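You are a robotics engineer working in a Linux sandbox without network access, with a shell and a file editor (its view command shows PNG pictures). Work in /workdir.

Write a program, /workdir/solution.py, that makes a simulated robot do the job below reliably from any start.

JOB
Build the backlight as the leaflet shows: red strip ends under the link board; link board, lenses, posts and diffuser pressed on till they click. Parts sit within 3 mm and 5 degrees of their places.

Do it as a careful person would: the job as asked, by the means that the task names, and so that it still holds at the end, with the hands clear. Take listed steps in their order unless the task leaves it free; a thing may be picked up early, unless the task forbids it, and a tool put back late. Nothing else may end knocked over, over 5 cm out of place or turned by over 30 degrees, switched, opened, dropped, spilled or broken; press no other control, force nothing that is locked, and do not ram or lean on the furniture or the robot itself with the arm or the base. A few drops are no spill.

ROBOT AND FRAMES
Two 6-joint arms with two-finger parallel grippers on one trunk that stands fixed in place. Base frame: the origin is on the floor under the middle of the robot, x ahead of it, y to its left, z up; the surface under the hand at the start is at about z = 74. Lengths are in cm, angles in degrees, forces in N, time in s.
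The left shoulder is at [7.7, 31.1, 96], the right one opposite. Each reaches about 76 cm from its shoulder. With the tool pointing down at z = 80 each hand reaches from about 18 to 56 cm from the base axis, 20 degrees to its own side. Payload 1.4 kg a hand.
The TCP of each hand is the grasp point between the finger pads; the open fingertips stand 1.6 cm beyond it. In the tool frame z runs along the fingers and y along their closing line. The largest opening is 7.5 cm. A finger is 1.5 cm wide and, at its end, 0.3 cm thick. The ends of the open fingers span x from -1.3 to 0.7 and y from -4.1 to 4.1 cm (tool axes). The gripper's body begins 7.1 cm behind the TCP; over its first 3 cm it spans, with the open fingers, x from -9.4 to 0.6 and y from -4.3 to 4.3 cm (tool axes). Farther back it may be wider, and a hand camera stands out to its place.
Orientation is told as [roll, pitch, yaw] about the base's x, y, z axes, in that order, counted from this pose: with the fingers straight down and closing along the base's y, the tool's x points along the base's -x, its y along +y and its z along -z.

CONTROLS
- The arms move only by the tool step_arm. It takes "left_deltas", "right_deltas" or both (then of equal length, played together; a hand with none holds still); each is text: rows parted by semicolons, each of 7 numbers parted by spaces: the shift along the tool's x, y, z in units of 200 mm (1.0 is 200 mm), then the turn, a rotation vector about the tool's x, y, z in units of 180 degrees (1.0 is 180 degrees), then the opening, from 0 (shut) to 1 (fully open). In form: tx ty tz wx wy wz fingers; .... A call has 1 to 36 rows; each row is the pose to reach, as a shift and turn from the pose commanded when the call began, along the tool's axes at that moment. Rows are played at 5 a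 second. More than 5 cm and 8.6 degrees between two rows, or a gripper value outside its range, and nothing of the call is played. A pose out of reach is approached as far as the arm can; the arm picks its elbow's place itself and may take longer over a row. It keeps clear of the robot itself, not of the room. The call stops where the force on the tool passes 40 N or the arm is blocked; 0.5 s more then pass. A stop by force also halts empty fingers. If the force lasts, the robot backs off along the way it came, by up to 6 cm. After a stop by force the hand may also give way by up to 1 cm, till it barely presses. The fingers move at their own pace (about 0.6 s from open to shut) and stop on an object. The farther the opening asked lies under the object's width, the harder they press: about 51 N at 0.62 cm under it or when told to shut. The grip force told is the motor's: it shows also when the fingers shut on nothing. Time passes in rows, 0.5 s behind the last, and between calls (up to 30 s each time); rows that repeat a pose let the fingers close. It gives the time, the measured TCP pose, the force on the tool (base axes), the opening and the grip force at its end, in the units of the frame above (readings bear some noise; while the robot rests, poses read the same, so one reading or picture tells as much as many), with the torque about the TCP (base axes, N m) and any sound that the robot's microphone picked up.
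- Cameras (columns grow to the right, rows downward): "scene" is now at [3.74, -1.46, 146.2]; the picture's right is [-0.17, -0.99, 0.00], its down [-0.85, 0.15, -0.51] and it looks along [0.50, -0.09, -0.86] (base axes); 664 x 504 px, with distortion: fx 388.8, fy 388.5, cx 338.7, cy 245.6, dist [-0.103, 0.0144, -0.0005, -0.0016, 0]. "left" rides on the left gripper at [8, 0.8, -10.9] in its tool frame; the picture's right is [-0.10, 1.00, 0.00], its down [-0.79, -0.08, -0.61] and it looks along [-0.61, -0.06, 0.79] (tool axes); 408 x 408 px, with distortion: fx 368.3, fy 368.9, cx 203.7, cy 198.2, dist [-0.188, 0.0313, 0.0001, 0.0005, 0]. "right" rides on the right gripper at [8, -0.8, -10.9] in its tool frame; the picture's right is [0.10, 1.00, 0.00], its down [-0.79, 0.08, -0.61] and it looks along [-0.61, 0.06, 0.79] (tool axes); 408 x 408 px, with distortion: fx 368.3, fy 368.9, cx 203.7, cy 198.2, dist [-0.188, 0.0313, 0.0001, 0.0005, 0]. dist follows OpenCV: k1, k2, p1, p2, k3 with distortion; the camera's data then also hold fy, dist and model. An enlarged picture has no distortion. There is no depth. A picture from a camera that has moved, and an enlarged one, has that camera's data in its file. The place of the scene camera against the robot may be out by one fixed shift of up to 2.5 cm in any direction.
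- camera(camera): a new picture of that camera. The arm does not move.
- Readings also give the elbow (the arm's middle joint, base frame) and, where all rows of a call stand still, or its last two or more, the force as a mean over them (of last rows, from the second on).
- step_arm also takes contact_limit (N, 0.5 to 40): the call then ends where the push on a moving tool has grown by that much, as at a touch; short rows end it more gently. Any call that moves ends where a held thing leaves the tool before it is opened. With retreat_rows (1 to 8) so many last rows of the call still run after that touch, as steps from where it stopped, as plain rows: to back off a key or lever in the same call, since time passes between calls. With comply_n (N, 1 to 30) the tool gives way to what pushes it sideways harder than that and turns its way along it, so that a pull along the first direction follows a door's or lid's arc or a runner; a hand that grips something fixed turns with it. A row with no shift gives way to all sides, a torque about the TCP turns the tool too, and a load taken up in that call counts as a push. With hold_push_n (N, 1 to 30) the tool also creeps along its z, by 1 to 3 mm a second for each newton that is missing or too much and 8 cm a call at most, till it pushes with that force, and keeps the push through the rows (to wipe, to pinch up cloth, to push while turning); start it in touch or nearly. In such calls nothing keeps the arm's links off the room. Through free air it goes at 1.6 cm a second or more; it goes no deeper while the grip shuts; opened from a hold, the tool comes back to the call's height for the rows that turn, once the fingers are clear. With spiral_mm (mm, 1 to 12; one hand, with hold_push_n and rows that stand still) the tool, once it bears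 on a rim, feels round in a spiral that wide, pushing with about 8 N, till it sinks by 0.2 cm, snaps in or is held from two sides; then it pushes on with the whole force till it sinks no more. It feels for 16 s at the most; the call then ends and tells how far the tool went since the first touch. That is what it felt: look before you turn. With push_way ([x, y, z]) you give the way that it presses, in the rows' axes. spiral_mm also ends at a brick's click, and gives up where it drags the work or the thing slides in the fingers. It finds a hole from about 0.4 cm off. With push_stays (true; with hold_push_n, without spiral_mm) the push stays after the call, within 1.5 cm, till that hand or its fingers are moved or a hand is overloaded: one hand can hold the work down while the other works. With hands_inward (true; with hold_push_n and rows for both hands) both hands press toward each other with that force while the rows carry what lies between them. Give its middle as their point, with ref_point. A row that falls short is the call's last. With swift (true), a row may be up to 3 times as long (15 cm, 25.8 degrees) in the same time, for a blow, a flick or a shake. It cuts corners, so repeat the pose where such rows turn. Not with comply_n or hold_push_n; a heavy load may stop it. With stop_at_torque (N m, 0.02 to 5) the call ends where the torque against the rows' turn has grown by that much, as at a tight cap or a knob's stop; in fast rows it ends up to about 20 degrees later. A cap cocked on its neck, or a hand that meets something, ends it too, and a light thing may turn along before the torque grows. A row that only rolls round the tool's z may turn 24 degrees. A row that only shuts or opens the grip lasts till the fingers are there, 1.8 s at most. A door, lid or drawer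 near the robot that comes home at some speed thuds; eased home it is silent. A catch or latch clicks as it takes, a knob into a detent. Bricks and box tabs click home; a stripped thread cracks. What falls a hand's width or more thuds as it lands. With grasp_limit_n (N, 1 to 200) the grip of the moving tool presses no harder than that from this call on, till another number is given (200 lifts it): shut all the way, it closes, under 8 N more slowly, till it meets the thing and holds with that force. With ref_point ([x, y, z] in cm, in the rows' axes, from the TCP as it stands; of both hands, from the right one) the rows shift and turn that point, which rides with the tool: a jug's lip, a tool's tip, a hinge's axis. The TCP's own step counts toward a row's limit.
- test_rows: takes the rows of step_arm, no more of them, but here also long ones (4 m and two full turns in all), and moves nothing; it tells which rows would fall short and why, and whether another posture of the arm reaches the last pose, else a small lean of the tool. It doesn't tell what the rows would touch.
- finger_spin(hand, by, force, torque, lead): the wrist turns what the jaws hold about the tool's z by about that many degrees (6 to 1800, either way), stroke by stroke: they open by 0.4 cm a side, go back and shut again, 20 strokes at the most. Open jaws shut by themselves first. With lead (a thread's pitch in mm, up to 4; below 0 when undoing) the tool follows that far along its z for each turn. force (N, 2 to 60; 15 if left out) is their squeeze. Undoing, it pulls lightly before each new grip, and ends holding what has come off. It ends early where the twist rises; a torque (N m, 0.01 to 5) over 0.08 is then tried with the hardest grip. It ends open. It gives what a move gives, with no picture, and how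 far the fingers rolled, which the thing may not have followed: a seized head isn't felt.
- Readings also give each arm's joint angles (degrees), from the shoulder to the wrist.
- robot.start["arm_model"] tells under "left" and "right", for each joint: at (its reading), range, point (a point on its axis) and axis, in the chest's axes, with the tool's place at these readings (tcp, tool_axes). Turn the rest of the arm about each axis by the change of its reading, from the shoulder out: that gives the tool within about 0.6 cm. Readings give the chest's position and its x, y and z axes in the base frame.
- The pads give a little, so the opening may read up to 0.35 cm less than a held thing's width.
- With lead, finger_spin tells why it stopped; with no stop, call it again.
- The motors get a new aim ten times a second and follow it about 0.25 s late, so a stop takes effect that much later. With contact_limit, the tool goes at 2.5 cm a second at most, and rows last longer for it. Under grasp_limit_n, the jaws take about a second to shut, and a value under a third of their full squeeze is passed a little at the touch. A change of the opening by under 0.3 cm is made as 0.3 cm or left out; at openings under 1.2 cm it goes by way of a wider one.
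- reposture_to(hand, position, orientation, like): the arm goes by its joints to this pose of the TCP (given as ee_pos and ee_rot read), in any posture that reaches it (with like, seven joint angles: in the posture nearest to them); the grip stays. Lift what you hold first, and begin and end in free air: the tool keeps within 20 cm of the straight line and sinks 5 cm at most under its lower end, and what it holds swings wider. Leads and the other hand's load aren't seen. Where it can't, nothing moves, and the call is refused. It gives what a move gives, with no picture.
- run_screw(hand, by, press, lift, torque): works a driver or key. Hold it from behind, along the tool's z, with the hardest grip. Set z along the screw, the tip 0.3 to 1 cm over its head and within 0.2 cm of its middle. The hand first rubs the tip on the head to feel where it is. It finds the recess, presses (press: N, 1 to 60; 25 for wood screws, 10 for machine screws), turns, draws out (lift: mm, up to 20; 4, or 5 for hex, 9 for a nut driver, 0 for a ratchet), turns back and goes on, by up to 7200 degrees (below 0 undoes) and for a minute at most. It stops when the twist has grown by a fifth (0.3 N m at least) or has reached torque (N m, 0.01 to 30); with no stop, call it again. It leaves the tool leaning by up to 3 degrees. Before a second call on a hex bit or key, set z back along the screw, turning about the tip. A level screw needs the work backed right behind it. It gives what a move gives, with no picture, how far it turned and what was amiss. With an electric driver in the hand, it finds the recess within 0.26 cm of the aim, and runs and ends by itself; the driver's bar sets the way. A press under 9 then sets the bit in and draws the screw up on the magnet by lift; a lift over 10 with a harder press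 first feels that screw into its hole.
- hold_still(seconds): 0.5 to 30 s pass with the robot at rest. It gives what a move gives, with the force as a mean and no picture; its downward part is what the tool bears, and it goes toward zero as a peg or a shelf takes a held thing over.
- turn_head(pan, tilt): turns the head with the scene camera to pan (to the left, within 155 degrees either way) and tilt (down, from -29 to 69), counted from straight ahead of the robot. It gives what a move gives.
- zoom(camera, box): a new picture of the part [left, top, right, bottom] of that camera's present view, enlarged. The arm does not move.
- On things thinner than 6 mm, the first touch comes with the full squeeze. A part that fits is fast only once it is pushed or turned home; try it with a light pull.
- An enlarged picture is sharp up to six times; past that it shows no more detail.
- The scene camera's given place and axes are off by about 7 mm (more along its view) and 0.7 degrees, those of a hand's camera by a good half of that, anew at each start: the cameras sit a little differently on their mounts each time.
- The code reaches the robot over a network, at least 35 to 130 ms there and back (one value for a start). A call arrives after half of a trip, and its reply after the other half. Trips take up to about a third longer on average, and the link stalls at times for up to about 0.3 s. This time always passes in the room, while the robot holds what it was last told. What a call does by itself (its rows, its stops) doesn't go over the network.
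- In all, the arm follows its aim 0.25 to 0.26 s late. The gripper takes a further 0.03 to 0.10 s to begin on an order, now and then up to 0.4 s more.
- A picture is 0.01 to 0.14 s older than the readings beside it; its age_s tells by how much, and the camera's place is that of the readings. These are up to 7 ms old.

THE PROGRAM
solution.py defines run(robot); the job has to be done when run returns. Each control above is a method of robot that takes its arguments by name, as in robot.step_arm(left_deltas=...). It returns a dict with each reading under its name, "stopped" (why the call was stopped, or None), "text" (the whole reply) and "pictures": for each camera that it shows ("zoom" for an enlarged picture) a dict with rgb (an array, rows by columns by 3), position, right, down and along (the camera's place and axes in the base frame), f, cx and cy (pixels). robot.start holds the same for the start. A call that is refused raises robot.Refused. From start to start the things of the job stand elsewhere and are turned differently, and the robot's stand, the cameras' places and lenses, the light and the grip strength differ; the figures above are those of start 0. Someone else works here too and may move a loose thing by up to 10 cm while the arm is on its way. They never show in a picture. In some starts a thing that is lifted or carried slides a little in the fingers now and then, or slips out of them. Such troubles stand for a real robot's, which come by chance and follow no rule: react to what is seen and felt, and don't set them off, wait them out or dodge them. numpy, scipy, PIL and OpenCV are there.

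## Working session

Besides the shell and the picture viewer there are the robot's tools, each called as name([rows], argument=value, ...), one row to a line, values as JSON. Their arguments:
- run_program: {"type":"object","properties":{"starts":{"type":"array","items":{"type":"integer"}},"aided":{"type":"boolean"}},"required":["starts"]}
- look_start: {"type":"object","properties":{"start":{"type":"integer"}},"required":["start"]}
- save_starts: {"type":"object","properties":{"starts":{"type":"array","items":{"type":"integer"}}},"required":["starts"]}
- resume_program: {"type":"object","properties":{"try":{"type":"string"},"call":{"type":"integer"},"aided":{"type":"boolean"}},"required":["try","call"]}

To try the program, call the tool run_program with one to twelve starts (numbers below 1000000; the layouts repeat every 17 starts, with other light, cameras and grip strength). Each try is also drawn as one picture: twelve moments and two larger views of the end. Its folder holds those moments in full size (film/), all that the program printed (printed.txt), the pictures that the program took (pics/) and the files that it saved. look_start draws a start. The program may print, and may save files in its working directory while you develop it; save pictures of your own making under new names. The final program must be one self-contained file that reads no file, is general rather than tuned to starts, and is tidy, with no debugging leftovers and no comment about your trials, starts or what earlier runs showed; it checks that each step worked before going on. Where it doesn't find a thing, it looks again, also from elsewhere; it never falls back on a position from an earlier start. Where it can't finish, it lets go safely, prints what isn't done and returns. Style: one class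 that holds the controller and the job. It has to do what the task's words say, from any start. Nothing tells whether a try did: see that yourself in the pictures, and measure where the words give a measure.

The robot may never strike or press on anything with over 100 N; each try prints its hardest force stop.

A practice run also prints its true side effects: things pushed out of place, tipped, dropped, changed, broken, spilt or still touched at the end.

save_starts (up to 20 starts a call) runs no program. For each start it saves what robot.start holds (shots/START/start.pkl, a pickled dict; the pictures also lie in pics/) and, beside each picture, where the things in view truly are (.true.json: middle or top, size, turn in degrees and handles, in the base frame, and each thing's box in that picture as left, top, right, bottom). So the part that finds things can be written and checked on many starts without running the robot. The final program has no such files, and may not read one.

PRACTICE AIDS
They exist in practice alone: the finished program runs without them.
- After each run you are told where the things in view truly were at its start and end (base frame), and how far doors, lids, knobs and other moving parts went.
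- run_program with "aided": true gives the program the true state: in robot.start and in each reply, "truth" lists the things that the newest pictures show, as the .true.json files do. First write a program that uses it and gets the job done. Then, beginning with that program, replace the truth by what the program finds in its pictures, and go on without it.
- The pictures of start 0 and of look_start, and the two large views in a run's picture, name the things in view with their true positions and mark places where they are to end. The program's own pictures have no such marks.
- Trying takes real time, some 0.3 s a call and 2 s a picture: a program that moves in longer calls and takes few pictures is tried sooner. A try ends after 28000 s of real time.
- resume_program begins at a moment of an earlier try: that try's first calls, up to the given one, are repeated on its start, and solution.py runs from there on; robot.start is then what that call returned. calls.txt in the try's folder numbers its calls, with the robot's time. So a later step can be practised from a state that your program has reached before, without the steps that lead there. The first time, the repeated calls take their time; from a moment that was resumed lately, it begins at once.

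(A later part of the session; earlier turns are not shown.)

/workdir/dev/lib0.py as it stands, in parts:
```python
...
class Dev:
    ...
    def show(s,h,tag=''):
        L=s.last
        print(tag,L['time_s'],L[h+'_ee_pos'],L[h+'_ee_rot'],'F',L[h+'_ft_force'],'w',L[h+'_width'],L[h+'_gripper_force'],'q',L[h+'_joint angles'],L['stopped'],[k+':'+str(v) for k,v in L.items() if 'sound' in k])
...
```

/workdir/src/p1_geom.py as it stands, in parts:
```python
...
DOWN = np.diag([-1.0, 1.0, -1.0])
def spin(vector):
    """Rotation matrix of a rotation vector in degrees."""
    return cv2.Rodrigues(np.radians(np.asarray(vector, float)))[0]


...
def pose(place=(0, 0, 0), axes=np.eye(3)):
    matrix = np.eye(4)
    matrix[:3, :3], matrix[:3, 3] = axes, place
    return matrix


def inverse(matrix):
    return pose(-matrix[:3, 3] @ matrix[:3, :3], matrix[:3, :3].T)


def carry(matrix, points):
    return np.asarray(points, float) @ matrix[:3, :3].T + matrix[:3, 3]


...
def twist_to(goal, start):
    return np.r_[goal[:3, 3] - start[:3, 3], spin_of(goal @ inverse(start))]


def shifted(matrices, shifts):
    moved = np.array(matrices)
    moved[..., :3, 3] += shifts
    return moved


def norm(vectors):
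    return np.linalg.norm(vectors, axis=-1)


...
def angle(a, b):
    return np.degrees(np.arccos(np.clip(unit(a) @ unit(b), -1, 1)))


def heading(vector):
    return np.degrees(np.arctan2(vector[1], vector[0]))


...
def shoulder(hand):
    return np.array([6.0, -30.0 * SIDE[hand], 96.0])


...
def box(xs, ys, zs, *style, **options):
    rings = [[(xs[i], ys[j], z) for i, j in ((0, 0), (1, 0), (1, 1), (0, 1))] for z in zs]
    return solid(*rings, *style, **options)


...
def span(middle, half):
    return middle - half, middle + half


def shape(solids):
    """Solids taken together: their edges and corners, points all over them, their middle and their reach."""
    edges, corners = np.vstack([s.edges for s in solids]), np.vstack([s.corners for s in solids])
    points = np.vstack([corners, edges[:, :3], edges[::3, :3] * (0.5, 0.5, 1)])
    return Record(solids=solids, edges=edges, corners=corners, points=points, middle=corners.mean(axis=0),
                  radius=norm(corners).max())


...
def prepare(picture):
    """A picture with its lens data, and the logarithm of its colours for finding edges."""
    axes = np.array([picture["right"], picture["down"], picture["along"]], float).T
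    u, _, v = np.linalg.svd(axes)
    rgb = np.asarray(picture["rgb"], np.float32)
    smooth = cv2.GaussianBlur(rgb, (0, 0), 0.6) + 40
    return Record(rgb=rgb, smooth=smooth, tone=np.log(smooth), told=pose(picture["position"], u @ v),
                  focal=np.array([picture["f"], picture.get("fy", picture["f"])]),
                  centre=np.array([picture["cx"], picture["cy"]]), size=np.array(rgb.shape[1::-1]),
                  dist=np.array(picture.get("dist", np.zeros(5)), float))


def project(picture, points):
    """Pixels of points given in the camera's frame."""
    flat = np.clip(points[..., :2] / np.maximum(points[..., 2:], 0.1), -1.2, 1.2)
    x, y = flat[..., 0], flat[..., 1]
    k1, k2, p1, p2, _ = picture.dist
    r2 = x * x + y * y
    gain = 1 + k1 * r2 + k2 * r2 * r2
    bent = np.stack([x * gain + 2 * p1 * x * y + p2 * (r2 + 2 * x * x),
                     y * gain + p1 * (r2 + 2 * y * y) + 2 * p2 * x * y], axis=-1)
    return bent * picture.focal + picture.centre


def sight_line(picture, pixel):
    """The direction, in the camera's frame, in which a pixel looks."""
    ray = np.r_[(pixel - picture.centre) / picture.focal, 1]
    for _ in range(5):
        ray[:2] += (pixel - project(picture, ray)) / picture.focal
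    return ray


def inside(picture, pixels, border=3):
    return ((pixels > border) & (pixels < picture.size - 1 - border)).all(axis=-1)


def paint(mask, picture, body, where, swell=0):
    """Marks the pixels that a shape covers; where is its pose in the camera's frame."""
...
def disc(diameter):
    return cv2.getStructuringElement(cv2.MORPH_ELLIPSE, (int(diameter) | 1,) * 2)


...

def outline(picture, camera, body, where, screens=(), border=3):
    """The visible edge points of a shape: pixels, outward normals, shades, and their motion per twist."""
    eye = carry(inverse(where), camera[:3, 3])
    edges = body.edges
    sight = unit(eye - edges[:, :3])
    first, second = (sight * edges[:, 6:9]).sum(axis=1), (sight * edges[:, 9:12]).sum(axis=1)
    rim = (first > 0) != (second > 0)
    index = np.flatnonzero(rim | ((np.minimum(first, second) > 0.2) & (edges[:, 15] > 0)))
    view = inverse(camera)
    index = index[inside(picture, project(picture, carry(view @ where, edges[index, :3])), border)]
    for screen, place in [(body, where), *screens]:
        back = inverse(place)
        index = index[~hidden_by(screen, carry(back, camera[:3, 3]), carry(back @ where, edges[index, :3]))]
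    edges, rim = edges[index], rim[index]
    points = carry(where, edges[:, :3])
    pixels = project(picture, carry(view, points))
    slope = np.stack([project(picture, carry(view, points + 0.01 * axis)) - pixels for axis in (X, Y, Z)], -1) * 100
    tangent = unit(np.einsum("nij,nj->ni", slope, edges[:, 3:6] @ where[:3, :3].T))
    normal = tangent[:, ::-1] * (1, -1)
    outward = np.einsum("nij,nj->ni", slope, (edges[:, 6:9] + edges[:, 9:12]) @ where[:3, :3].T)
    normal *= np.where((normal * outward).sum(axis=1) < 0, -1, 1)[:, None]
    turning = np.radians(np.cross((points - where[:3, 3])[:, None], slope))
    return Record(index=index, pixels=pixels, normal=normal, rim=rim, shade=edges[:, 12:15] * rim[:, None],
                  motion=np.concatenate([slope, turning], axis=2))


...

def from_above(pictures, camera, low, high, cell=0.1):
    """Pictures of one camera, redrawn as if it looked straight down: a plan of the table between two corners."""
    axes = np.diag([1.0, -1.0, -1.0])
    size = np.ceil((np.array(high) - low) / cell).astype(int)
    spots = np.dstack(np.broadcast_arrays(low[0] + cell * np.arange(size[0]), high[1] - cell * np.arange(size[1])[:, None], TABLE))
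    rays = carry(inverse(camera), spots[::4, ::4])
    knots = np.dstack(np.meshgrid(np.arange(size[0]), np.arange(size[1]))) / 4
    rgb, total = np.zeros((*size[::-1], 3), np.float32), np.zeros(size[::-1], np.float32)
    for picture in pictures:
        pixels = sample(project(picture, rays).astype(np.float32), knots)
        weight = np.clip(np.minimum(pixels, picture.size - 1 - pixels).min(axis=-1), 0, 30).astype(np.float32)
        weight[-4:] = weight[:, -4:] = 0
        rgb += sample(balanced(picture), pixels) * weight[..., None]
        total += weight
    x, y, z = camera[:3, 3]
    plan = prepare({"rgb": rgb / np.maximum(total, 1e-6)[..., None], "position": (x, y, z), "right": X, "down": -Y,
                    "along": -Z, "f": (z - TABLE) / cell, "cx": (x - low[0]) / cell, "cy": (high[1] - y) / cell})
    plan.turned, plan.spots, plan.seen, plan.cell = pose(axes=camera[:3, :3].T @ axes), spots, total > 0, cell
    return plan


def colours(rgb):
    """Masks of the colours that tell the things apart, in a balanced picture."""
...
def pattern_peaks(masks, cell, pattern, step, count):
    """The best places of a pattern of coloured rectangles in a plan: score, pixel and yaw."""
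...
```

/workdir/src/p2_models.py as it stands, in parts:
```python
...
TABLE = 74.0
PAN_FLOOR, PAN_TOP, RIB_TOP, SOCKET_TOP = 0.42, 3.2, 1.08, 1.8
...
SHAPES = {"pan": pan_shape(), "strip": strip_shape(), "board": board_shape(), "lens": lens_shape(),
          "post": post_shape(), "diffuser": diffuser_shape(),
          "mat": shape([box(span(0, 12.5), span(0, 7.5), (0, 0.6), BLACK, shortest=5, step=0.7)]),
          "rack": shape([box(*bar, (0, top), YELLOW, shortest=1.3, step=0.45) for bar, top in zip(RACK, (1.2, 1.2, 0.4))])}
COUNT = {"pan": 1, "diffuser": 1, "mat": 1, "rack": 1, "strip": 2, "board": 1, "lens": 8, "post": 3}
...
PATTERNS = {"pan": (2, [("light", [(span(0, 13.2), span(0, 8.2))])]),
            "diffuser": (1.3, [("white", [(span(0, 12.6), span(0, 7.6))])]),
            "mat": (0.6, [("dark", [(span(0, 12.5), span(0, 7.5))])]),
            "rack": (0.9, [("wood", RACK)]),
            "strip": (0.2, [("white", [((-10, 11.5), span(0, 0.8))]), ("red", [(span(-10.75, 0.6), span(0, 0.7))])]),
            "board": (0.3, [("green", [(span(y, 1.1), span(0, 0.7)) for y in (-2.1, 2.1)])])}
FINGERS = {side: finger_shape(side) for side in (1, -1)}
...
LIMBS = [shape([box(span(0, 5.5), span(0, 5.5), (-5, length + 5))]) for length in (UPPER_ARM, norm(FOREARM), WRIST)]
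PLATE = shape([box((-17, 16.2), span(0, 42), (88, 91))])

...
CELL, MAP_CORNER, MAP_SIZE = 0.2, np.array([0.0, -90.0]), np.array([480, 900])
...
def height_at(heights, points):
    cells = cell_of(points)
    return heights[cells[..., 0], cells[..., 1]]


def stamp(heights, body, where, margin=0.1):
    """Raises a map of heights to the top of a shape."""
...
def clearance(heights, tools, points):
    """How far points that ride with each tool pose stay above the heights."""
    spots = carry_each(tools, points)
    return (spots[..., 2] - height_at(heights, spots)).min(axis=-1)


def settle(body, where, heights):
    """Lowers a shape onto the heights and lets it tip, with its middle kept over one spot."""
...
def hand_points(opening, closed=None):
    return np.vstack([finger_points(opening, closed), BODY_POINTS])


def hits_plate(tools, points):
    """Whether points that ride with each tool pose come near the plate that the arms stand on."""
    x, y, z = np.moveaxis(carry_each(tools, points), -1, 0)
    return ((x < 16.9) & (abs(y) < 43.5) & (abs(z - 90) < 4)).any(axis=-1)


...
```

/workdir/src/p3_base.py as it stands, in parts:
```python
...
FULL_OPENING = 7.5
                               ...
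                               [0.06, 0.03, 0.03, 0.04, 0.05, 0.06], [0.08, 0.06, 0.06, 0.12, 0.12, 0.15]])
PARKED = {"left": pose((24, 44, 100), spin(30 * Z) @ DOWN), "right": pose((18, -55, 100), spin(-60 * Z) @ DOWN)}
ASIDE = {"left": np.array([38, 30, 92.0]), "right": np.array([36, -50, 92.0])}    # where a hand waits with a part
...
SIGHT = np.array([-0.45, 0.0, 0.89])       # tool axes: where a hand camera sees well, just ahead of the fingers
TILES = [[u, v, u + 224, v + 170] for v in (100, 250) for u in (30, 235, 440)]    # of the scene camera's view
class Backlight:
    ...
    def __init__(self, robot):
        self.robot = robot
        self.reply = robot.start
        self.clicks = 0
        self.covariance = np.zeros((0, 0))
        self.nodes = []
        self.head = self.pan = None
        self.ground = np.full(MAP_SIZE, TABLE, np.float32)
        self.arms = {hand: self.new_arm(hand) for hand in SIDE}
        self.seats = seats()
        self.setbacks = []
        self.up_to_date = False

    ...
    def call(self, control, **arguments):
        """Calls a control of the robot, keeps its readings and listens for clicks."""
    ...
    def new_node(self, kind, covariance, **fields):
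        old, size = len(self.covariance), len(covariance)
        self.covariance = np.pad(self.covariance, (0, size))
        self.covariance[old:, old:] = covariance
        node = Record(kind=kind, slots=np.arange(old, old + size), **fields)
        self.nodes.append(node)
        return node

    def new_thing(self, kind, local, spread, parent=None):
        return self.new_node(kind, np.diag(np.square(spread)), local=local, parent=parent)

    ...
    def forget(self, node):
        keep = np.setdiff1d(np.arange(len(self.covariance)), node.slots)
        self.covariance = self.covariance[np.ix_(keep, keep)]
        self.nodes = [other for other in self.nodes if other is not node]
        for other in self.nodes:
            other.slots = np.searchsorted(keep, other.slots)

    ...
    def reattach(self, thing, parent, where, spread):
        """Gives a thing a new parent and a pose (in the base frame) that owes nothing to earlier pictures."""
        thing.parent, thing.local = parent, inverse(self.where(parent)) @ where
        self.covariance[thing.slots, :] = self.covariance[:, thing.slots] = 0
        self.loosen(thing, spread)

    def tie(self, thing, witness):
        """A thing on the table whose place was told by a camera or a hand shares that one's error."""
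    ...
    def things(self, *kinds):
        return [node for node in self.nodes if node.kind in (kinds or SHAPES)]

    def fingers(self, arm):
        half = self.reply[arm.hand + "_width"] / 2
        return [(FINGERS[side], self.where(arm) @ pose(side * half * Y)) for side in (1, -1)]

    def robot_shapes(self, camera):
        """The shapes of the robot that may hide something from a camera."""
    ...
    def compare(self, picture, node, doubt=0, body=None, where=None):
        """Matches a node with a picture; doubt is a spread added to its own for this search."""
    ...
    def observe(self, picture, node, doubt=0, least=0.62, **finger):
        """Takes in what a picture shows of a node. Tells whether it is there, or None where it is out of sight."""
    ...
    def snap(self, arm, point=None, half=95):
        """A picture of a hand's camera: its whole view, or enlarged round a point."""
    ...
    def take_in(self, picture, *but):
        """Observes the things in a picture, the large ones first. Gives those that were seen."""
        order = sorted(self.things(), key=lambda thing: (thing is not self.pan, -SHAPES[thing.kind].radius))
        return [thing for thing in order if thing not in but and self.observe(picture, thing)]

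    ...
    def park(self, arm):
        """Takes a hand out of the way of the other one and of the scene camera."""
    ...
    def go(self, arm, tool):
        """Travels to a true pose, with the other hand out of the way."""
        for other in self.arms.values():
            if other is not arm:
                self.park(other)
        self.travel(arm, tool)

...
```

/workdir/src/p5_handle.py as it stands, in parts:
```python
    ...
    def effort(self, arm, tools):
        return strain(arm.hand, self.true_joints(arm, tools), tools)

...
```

```bash
cd /workdir; python3 - <<'EOF'
p='src/p1_geom.py';s=open(p).read()
def rep(a,b):
    global s
    assert s.count(a)==1,(s.count(a),a)
    s=s.replace(a,b)
rep('''    flat = np.clip(points[..., :2] / np.maximum(points[..., 2:], 0.1), -1.2, 1.2)
''','''    limit = 1.2 if picture.dist.any() else 8
    flat = np.clip(points[..., :2] / np.maximum(points[..., 2:], 0.1), -limit, limit)
''')
rep('''    plan.turned, plan.spots, plan.seen, plan.cell = pose(axes=camera[:3, :3].T @ axes), spots, total > 0, cell
''','''    plan.turned, plan.spots, plan.seen, plan.cell = pose(axes=camera[:3, :3].T @ axes), spots, total > 0, cell
''')
rep('''def inside(picture, pixels, border=3):
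    return ((pixels > border) & (pixels < picture.size - 1 - border)).all(axis=-1)
''','''def inside(picture, pixels):
    columns, rows = np.moveaxis(np.clip(pixels, 0, picture.size - 1).astype(int), -1, 0)
    return picture.seen[rows, columns]
''')
rep('''    return Record(rgb=rgb, smooth=smooth, tone=np.log(smooth), told=pose(picture["position"], u @ v),
''','''    seen = np.pad(np.ones(np.array(rgb.shape[:2]) - 8, bool), 4)
    return Record(rgb=rgb, smooth=smooth, tone=np.log(smooth), seen=seen, told=pose(picture["position"], u @ v),
''')
rep('''    plan.turned, plan.spots, plan.seen, plan.cell = pose(axes=camera[:3, :3].T @ axes), spots, total > 0, cell
''','''    plan.turned, plan.spots, plan.cell = pose(axes=camera[:3, :3].T @ axes), spots, cell
    plan.seen &= total > 5
''')
rep('''def outline(picture, camera, body, where, screens=(), border=3):''','''def outline(picture, camera, body, where, screens):''')
rep('''edges[index, :3])), border)]''','''edges[index, :3])))]''')
open(p,'w').write(s)
p='src/p3_base.py';s=open(p).read()
rep('''PARKED = {"left": pose((24, 44, 100), spin(30 * Z) @ DOWN), "right"''','''PARKED = {"left": pose((26, 43, 100), DOWN), "right"''')
rep('''        node = Record(kind=kind, slots=np.arange(old, old + size), **fields)
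''','''        node = Record(number=next(self.numbers), kind=kind, slots=np.arange(old, old + size), **fields)
''')
rep('''        self.nodes = []
        self.head''','''        self.nodes, self.numbers = [], itertools.count()
        self.head''')
rep('''        self.nodes = [other for other in self.nodes if other is not node]
''','''        self.nodes.remove(node)
''')
rep('''        self.ground = np.full(MAP_SIZE, TABLE, np.float32)
''','''        self.ground = np.full(MAP_SIZE, TABLE, np.float32)
        self.bare, self.beyond = np.zeros((2, *MAP_SIZE), bool)
''')
open(p,'w').write(s)
EOF
cat > src/p4_find.py <<'EOF'

    # ------------------------------------------------------------ finding things

    def loose(self, *kinds):
        return [thing for thing in self.things(*kinds) if thing.parent is None]

    def missing(self, kind):
        return COUNT[kind] - len(self.things(kind))

    def heights(self, *but):
        """A map of how high things stand on the table."""
        heights = self.ground.copy()
        for thing in self.things():
            if thing not in but and thing.parent not in self.arms.values():
                stamp(heights, SHAPES[thing.kind], self.where(thing))
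        return heights

    def lens_of(self, picture):
        return self.where(picture.camera) @ picture.turned

    def spot(self, plan, pixel, height):
        """The point at a height that a pixel shows."""
        camera = self.lens_of(plan)
        ray = camera[:3, :3] @ np.r_[(pixel - plan.centre) / plan.focal, 1]
        return camera[:3, 3] + ray * (height - camera[2, 3]) / ray[2]

    def covered(self, plan, things, swell=0.0, shapes=()):
        """The pixels of a plan that some things, or other shapes, cover."""
        mask, view = np.zeros(plan.size[::-1], np.uint8), inverse(self.lens_of(plan))
        for body, where in [*shapes, *((SHAPES[thing.kind], self.where(thing)) for thing in things)]:
            paint(mask, plan, body, view @ where, swell / plan.cell)
        return mask > 0

    def plan_of(self, pictures, camera, low, high, cell):
        plan = from_above(pictures, self.where(camera), low, high, cell)
        plan.camera = camera
        plan.seen &= ~self.covered(plan, (), 0.1, self.robot_shapes(camera))
        return plan

    def rests(self, plan, kind, pixel, anchor, axes, heights):
        """Guesses at a part, turned about like this, whose anchor point shows at a pixel: kind, pose and spread."""
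        body, level = SHAPES[kind], TABLE + 0.5
        for _ in range(2):
            start = pose(self.spot(plan, pixel, level) - axes @ anchor, axes)
            level = carry(settle(body, start, heights), anchor)[2]
        poses = []
        for shift in 0.3 * np.array([0 * X, X, -X, Y, -Y]):
            where = settle(body, shifted(start, shift), heights)
            where = shifted(where, self.spot(plan, pixel, carry(where, anchor)[2]) - carry(where, anchor))
            if all(abs(carry(where, body.corners) - carry(other, body.corners))[:, 2].max() > 0.15 for other in poses):
                poses.append(where)
        play = 0.3 if len(poses) > 1 else 0.03 if level < TABLE + 0.9 and angle(poses[0][2, :3], axes[2]) < 8 else 0.08
        reach = np.maximum(abs((body.corners - body.middle) @ axes.T).max(axis=0), 0.9)
        spread = np.array([0.3, 0.3, play, *np.degrees(0.6 * play / reach[1::-1]), np.degrees(0.3 / reach.max())])
        return [(kind, where, spread) for where in poses]

    def posit(self, plan, guess):
        """Enters a guess among the things. The pan is never entered twice: it is moved, with all that sits in it."""
        kind, where, spread = guess
        thing = self.pan if kind == "pan" and self.pan else self.new_thing(kind, where, spread)
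        self.reattach(thing, None, where, spread)
        self.tie(thing, plan.camera)
        return thing

    def adopt(self, plan, guesses, least, enough=0.9):
        """Matches guesses with a plan, and keeps the best if that much of its outline is found."""
        best = None
        for guess in guesses:
            thing = self.posit(plan, guess)
            fit = self.compare(plan, thing)
            if thing is not self.pan:
                self.forget(thing)
            merit = fit.share - 0.004 * fit.surprise if fit and fit.count >= 24 else 0
            self.log("guess", guess[0], guess[1][:3, 3], angle(guess[1][:3, 2], Z), merit)
            if merit > least:
                best, least = guess, merit
            if merit > enough:
                break
        if best is None:
            return None
        thing = self.posit(plan, best)
        self.observe(plan, thing, least=0)
        return thing

    def large_guesses(self, plan, kind, pixel, yaw):
        height = PATTERNS[kind][0]
        if kind in ("pan", "mat", "rack"):
            place = self.spot(plan, pixel, TABLE + height) - height * Z
            for turn in (yaw, yaw + 180) if kind == "pan" else (yaw,):
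                yield kind, pose(place, spin(turn * Z)), np.array([0.6, 0.6, 0.02, 0.08, 0.08, 2])
            return
        heights = self.heights(*self.loose("lens", "post"))
        for roll in (0, 90, -90, 180) if kind == "board" else (0,):
            yield from self.rests(plan, kind, pixel, height * Z, spin(yaw * Z) @ spin(roll * Y), heights)

    def find_large(self, plan, kind):
        """Looks for one more thing of a kind by its pattern of colours."""
        free = plan.seen & ~self.covered(plan, self.loose(kind) if kind != "pan" else (), 0.2)
        free &= ~self.covered(plan, [seat.thing for seat in self.seats if seat.thing and kind != "pan"], 0.2)
        masks = {name: mask & free for name, mask in colours(plan.rgb).items()}
        for score, pixel, yaw in pattern_peaks(masks, plan.cell, PATTERNS[kind][1], 4, 4):
            self.log("peak", kind, score)
            if score > 0.2:
                thing = self.adopt(plan, self.large_guesses(plan, kind, pixel, yaw), 0.6, 0.9 + (kind == "pan"))
                if thing:
                    return thing
        return None

    def small_guesses(self, plan, blot, heights):
        """Ways in which a lens or a post may lie at a pale blot, the likeliest first."""
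        sizes, ways = np.linalg.eigh(np.cov(blot.T))
        yaw = heading(ways[:, 1] * (1, -1))
        posts = [("post", yaw, 90), ("post", yaw + 180, 90), ("post", 0, 0)]
        lenses = [("lens", 0, 0), ("lens", yaw + 90, 90), ("lens", yaw - 90, 90)]
        for kind, turn, tilt in lenses + posts if sizes[1] < 1.9 * sizes[0] else posts + lenses:
            if self.missing(kind) > -2:
                axes = spin(turn * Z) @ spin(tilt * Y)
                yield from self.rests(plan, kind, blot.mean(axis=0), SHAPES[kind].middle, axes, heights)

    def find_small(self, plan):
        """Looks for lenses and posts among the pale blots of a plan."""
        scale, red = 1 / plan.cell, cv2.GaussianBlur(plan.rgb[..., 0], (0, 0), 0.08 / plan.cell)
        pale = red - cv2.morphologyEx(red, cv2.MORPH_OPEN, np.ones((int(2.6 * scale) | 1,) * 2, np.uint8)) > 45
        floor = self.covered(plan, (), 0, [(PAN_MOUTH, self.where(self.pan))]) & plan.seen
        if floor.any():
            pale[floor] = red[floor] > 1.17 * np.percentile(red[floor], 65)
        pale &= (red > 115) & colours(plan.rgb)["plain"] & plan.seen & ~height_at(self.beyond, plan.spots)
        pale &= ~self.covered(plan, self.things("diffuser", "strip", "board", "lens", "post"), 0.2)
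        pale = cv2.morphologyEx(pale.astype(np.uint8), cv2.MORPH_OPEN, disc(0.45 * scale))
        heights = cv2.morphologyEx(self.heights(*self.things("lens", "post")), cv2.MORPH_OPEN, np.ones((5, 5), np.uint8))
        for _ in range(25):
            _, density, _, peak = cv2.minMaxLoc(cv2.GaussianBlur(pale.astype(np.float32), (0, 0), 0.5 * scale))
            if density < 0.35:
                break
            near = cv2.circle(np.zeros_like(pale), peak, int(2 * scale), 1, -1) & pale
            labels = cv2.connectedComponents(near)[1]
            blot = np.argwhere(labels == labels[peak[::-1]] if labels[peak[::-1]] else near)[:, ::-1]
            self.log("blot", density, len(blot) / scale ** 2)
            thing = self.adopt(plan, self.small_guesses(plan, blot, heights), 0.66) if len(blot) < 8 * scale ** 2 else None
            pale[self.covered(plan, [thing] if thing else (), 0.2)] = 0
            cv2.circle(pale, peak, int(0.9 * scale), 0, -1)

    def chart(self, plan):
        """Maps the bare table, what lies beyond it, and the tall things behind the parts."""
        blue = cv2.morphologyEx((colours(plan.rgb)["blue"] & plan.seen).astype(np.uint8), cv2.MORPH_OPEN, disc(9))
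        rims = cv2.findContours(blue, cv2.RETR_EXTERNAL, cv2.CHAIN_APPROX_SIMPLE)[0]
        rims = [rim for rim in rims if cv2.contourArea(rim) * plan.cell ** 2 > 300]
        if not rims:
            raise RuntimeError("the table is not in view")
        table = cv2.fillConvexPoly(np.zeros_like(blue), cv2.convexHull(np.vstack(rims)), 1) > 0
        other = plan.seen & (blue == 0) & ~self.covered(plan, self.things(), 0.5)
        other = cv2.morphologyEx(other.astype(np.uint8), cv2.MORPH_OPEN, disc(3.5 / plan.cell)) > 0
        tall = other & ((plan.spots[..., 0] > 52) | (plan.spots[..., 1] > 46))
        cells = np.dstack([*(MAP_CORNER[:, None, None] + CELL * np.indices(MAP_SIZE)), np.full(MAP_SIZE, TABLE)])
        pixels = project(plan, carry(inverse(self.lens_of(plan)), cells)).astype(np.float32)
        self.bare, self.beyond, tall = (cv2.remap(mask.astype(np.uint8), pixels, None, cv2.INTER_NEAREST) > 0
                                        for mask in (table & ~other, tall | (other & ~table), tall))
        self.ground = np.float32(TABLE + 20 * tall)

    def overview(self):
        """A plan of the whole table from the scene camera, with the hands out of the way."""
        for arm in self.arms.values():
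            self.park(arm)
        tiles = [prepare(self.call("zoom", camera="scene", box=tile)["pictures"]["zoom"]) for tile in TILES]
        self.head = self.head or self.new_thing("camera", tiles[0].told, [1.2] * 3 + [0.5] * 3)
        return self.plan_of(tiles, self.head, (14, -78), (84, 66), 0.1)

    def find_pan(self, plan):
        """Makes sure of the pan's place. Tells whether it is new."""
        if self.pan and self.observe(plan, self.pan, (0.05, 0.05, 0, 0, 0, 0.2), least=0.72) is not False:
            return False
        before = self.pan.local if self.pan else None
        pan = self.find_large(plan, "pan")
        if not pan and before is None:
            raise RuntimeError("the pan is not in view")
        if not pan:
            self.posit(plan, ("pan", before, (0.3, 0.3, 0.02, 0.08, 0.08, 1)))
        self.pan = pan or self.pan
        return before is None or norm(twist_to(self.pan.local, before)[:2]) > 0.3

    def survey(self):
        """Brings the list of things in line with what the scene camera shows. Tells whether the pan has moved."""
        plan = self.overview()
        moved = self.find_pan(plan)
        for thing in self.loose():
            if thing is not self.pan and self.observe(plan, thing, least=0.8) is False:
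                self.forget(thing)
        for kind in ("mat", "rack", "diffuser", "strip", "board"):
            while self.missing(kind) and self.find_large(plan, kind):
                pass
        if not self.holder():
            self.chart(plan)
        self.find_small(plan)
        self.up_to_date = True
        return moved

    def viewpoint(self, arm, target, turn):
        """The easiest tool pose, rolled by a turn, from which a hand's camera looks at a point."""
        tools, costs = [], []
        for lean, side, distance in itertools.product(range(-30, 41, 10), (-20, 0, 20), (23, 28, 34)):
            axes = spin(heading(target - shoulder(arm.hand)) * Z) @ spin(-lean * Y) @ spin(side * X) @ spin(turn * Z) @ DOWN
            tools.append(pose(target - axes @ (distance * SIGHT + arm.mount[:3, 3]), axes))
            costs.append(distance / 4 + (angle(axes @ SIGHT, -Z) / 25) ** 2)
        tools, points = np.array(tools), hand_points(FULL_OPENING)
        costs += self.effort(arm, tools)
        costs[hits_plate(shifted(tools, -2 * X), points) | (clearance(self.ground, tools, points) < 7)] = np.inf
        return tools[costs.argmin()] if np.isfinite(costs.min()) else None

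    def rummage(self, arm, picture, target):
        """Looks for parts that are not on the list in a picture of a hand's camera."""
        plan = self.plan_of([picture], arm.camera, target[:2] - 16, target[:2] + 16, 0.07)
        for kind in ("strip", "board"):
            if self.missing(kind):
                self.find_large(plan, kind)
        self.find_small(plan)

    def search(self, kind):
        """Looks over the table with the hands' cameras for a part that the scene camera does not show."""
        spots = [self.where(self.pan)[:3, 3]]
        spots += [np.array([x, y, TABLE]) for x in (24, 42, 58) for y in (-45, -25, -5, 15, 35)]
        for target, turn in itertools.product(spots, (-70, 70)):
            arm = self.arms["left" if target[1] > 0 else "right"]
            tool = self.viewpoint(arm, target, turn)
            if tool is not None and not self.loose(kind):
                arm.opening = FULL_OPENING
                self.go(arm, tool)
                picture = self.snap(arm)
                self.take_in(picture)
                self.rummage(arm, picture, target)

    def calibrate(self, arm):
        """Learns an arm's errors from views of its own fingers and of the pan. Tells whether the pan was seen."""
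        seen = 0
        for turn, opening in ((-60, 7.5), (60, 2), (0, 4.5)):
            tool = self.viewpoint(arm, self.where(self.pan)[:3, 3], turn)
            if tool is not None:
                arm.opening = opening
                self.go(arm, tool)
                picture = self.snap(arm)
                for finger in range(2):
                    body, where = self.fingers(arm)[finger]
                    self.observe(picture, arm, body=body, where=where)
                if self.observe(picture, self.pan):
                    seen += 1
                    self.take_in(picture, self.pan)
        return seen > 1

    def log(self, *words):
        pass
EOF
python3 - <<'EOF'
p='/workdir/src/p2_models.py';s=open(p).read()
s=s.replace('''PLATE = shape(''','''PAN_MOUTH = shape([box(span(0, 13.5), span(0, 8.5), (PAN_TOP - 0.01, PAN_TOP))])
PLATE = shape(''')
s=s.replace('''"board": (0.3, [("green", [(span(y, 1.1), span(0, 0.7)) for y in (-2.1, 2.1)])])}''','''"board": (0.3, [("green", [(span(0, 0.7), span(y, 1.1)) for y in (-2.1, 2.1)])])}''')
open(p,'w').write(s)
p='/workdir/src/p1_geom.py';s=open(p).read()
a=s.index('def sight_line');b=s.index('def inside')
s=s[:a]+s[b:]
s=s.replace('def from_above(pictures, camera, low, high, cell=0.1):','def from_above(pictures, camera, low, high, cell):')
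open(p,'w').write(s)
EOF
```

```text
(no output)
```

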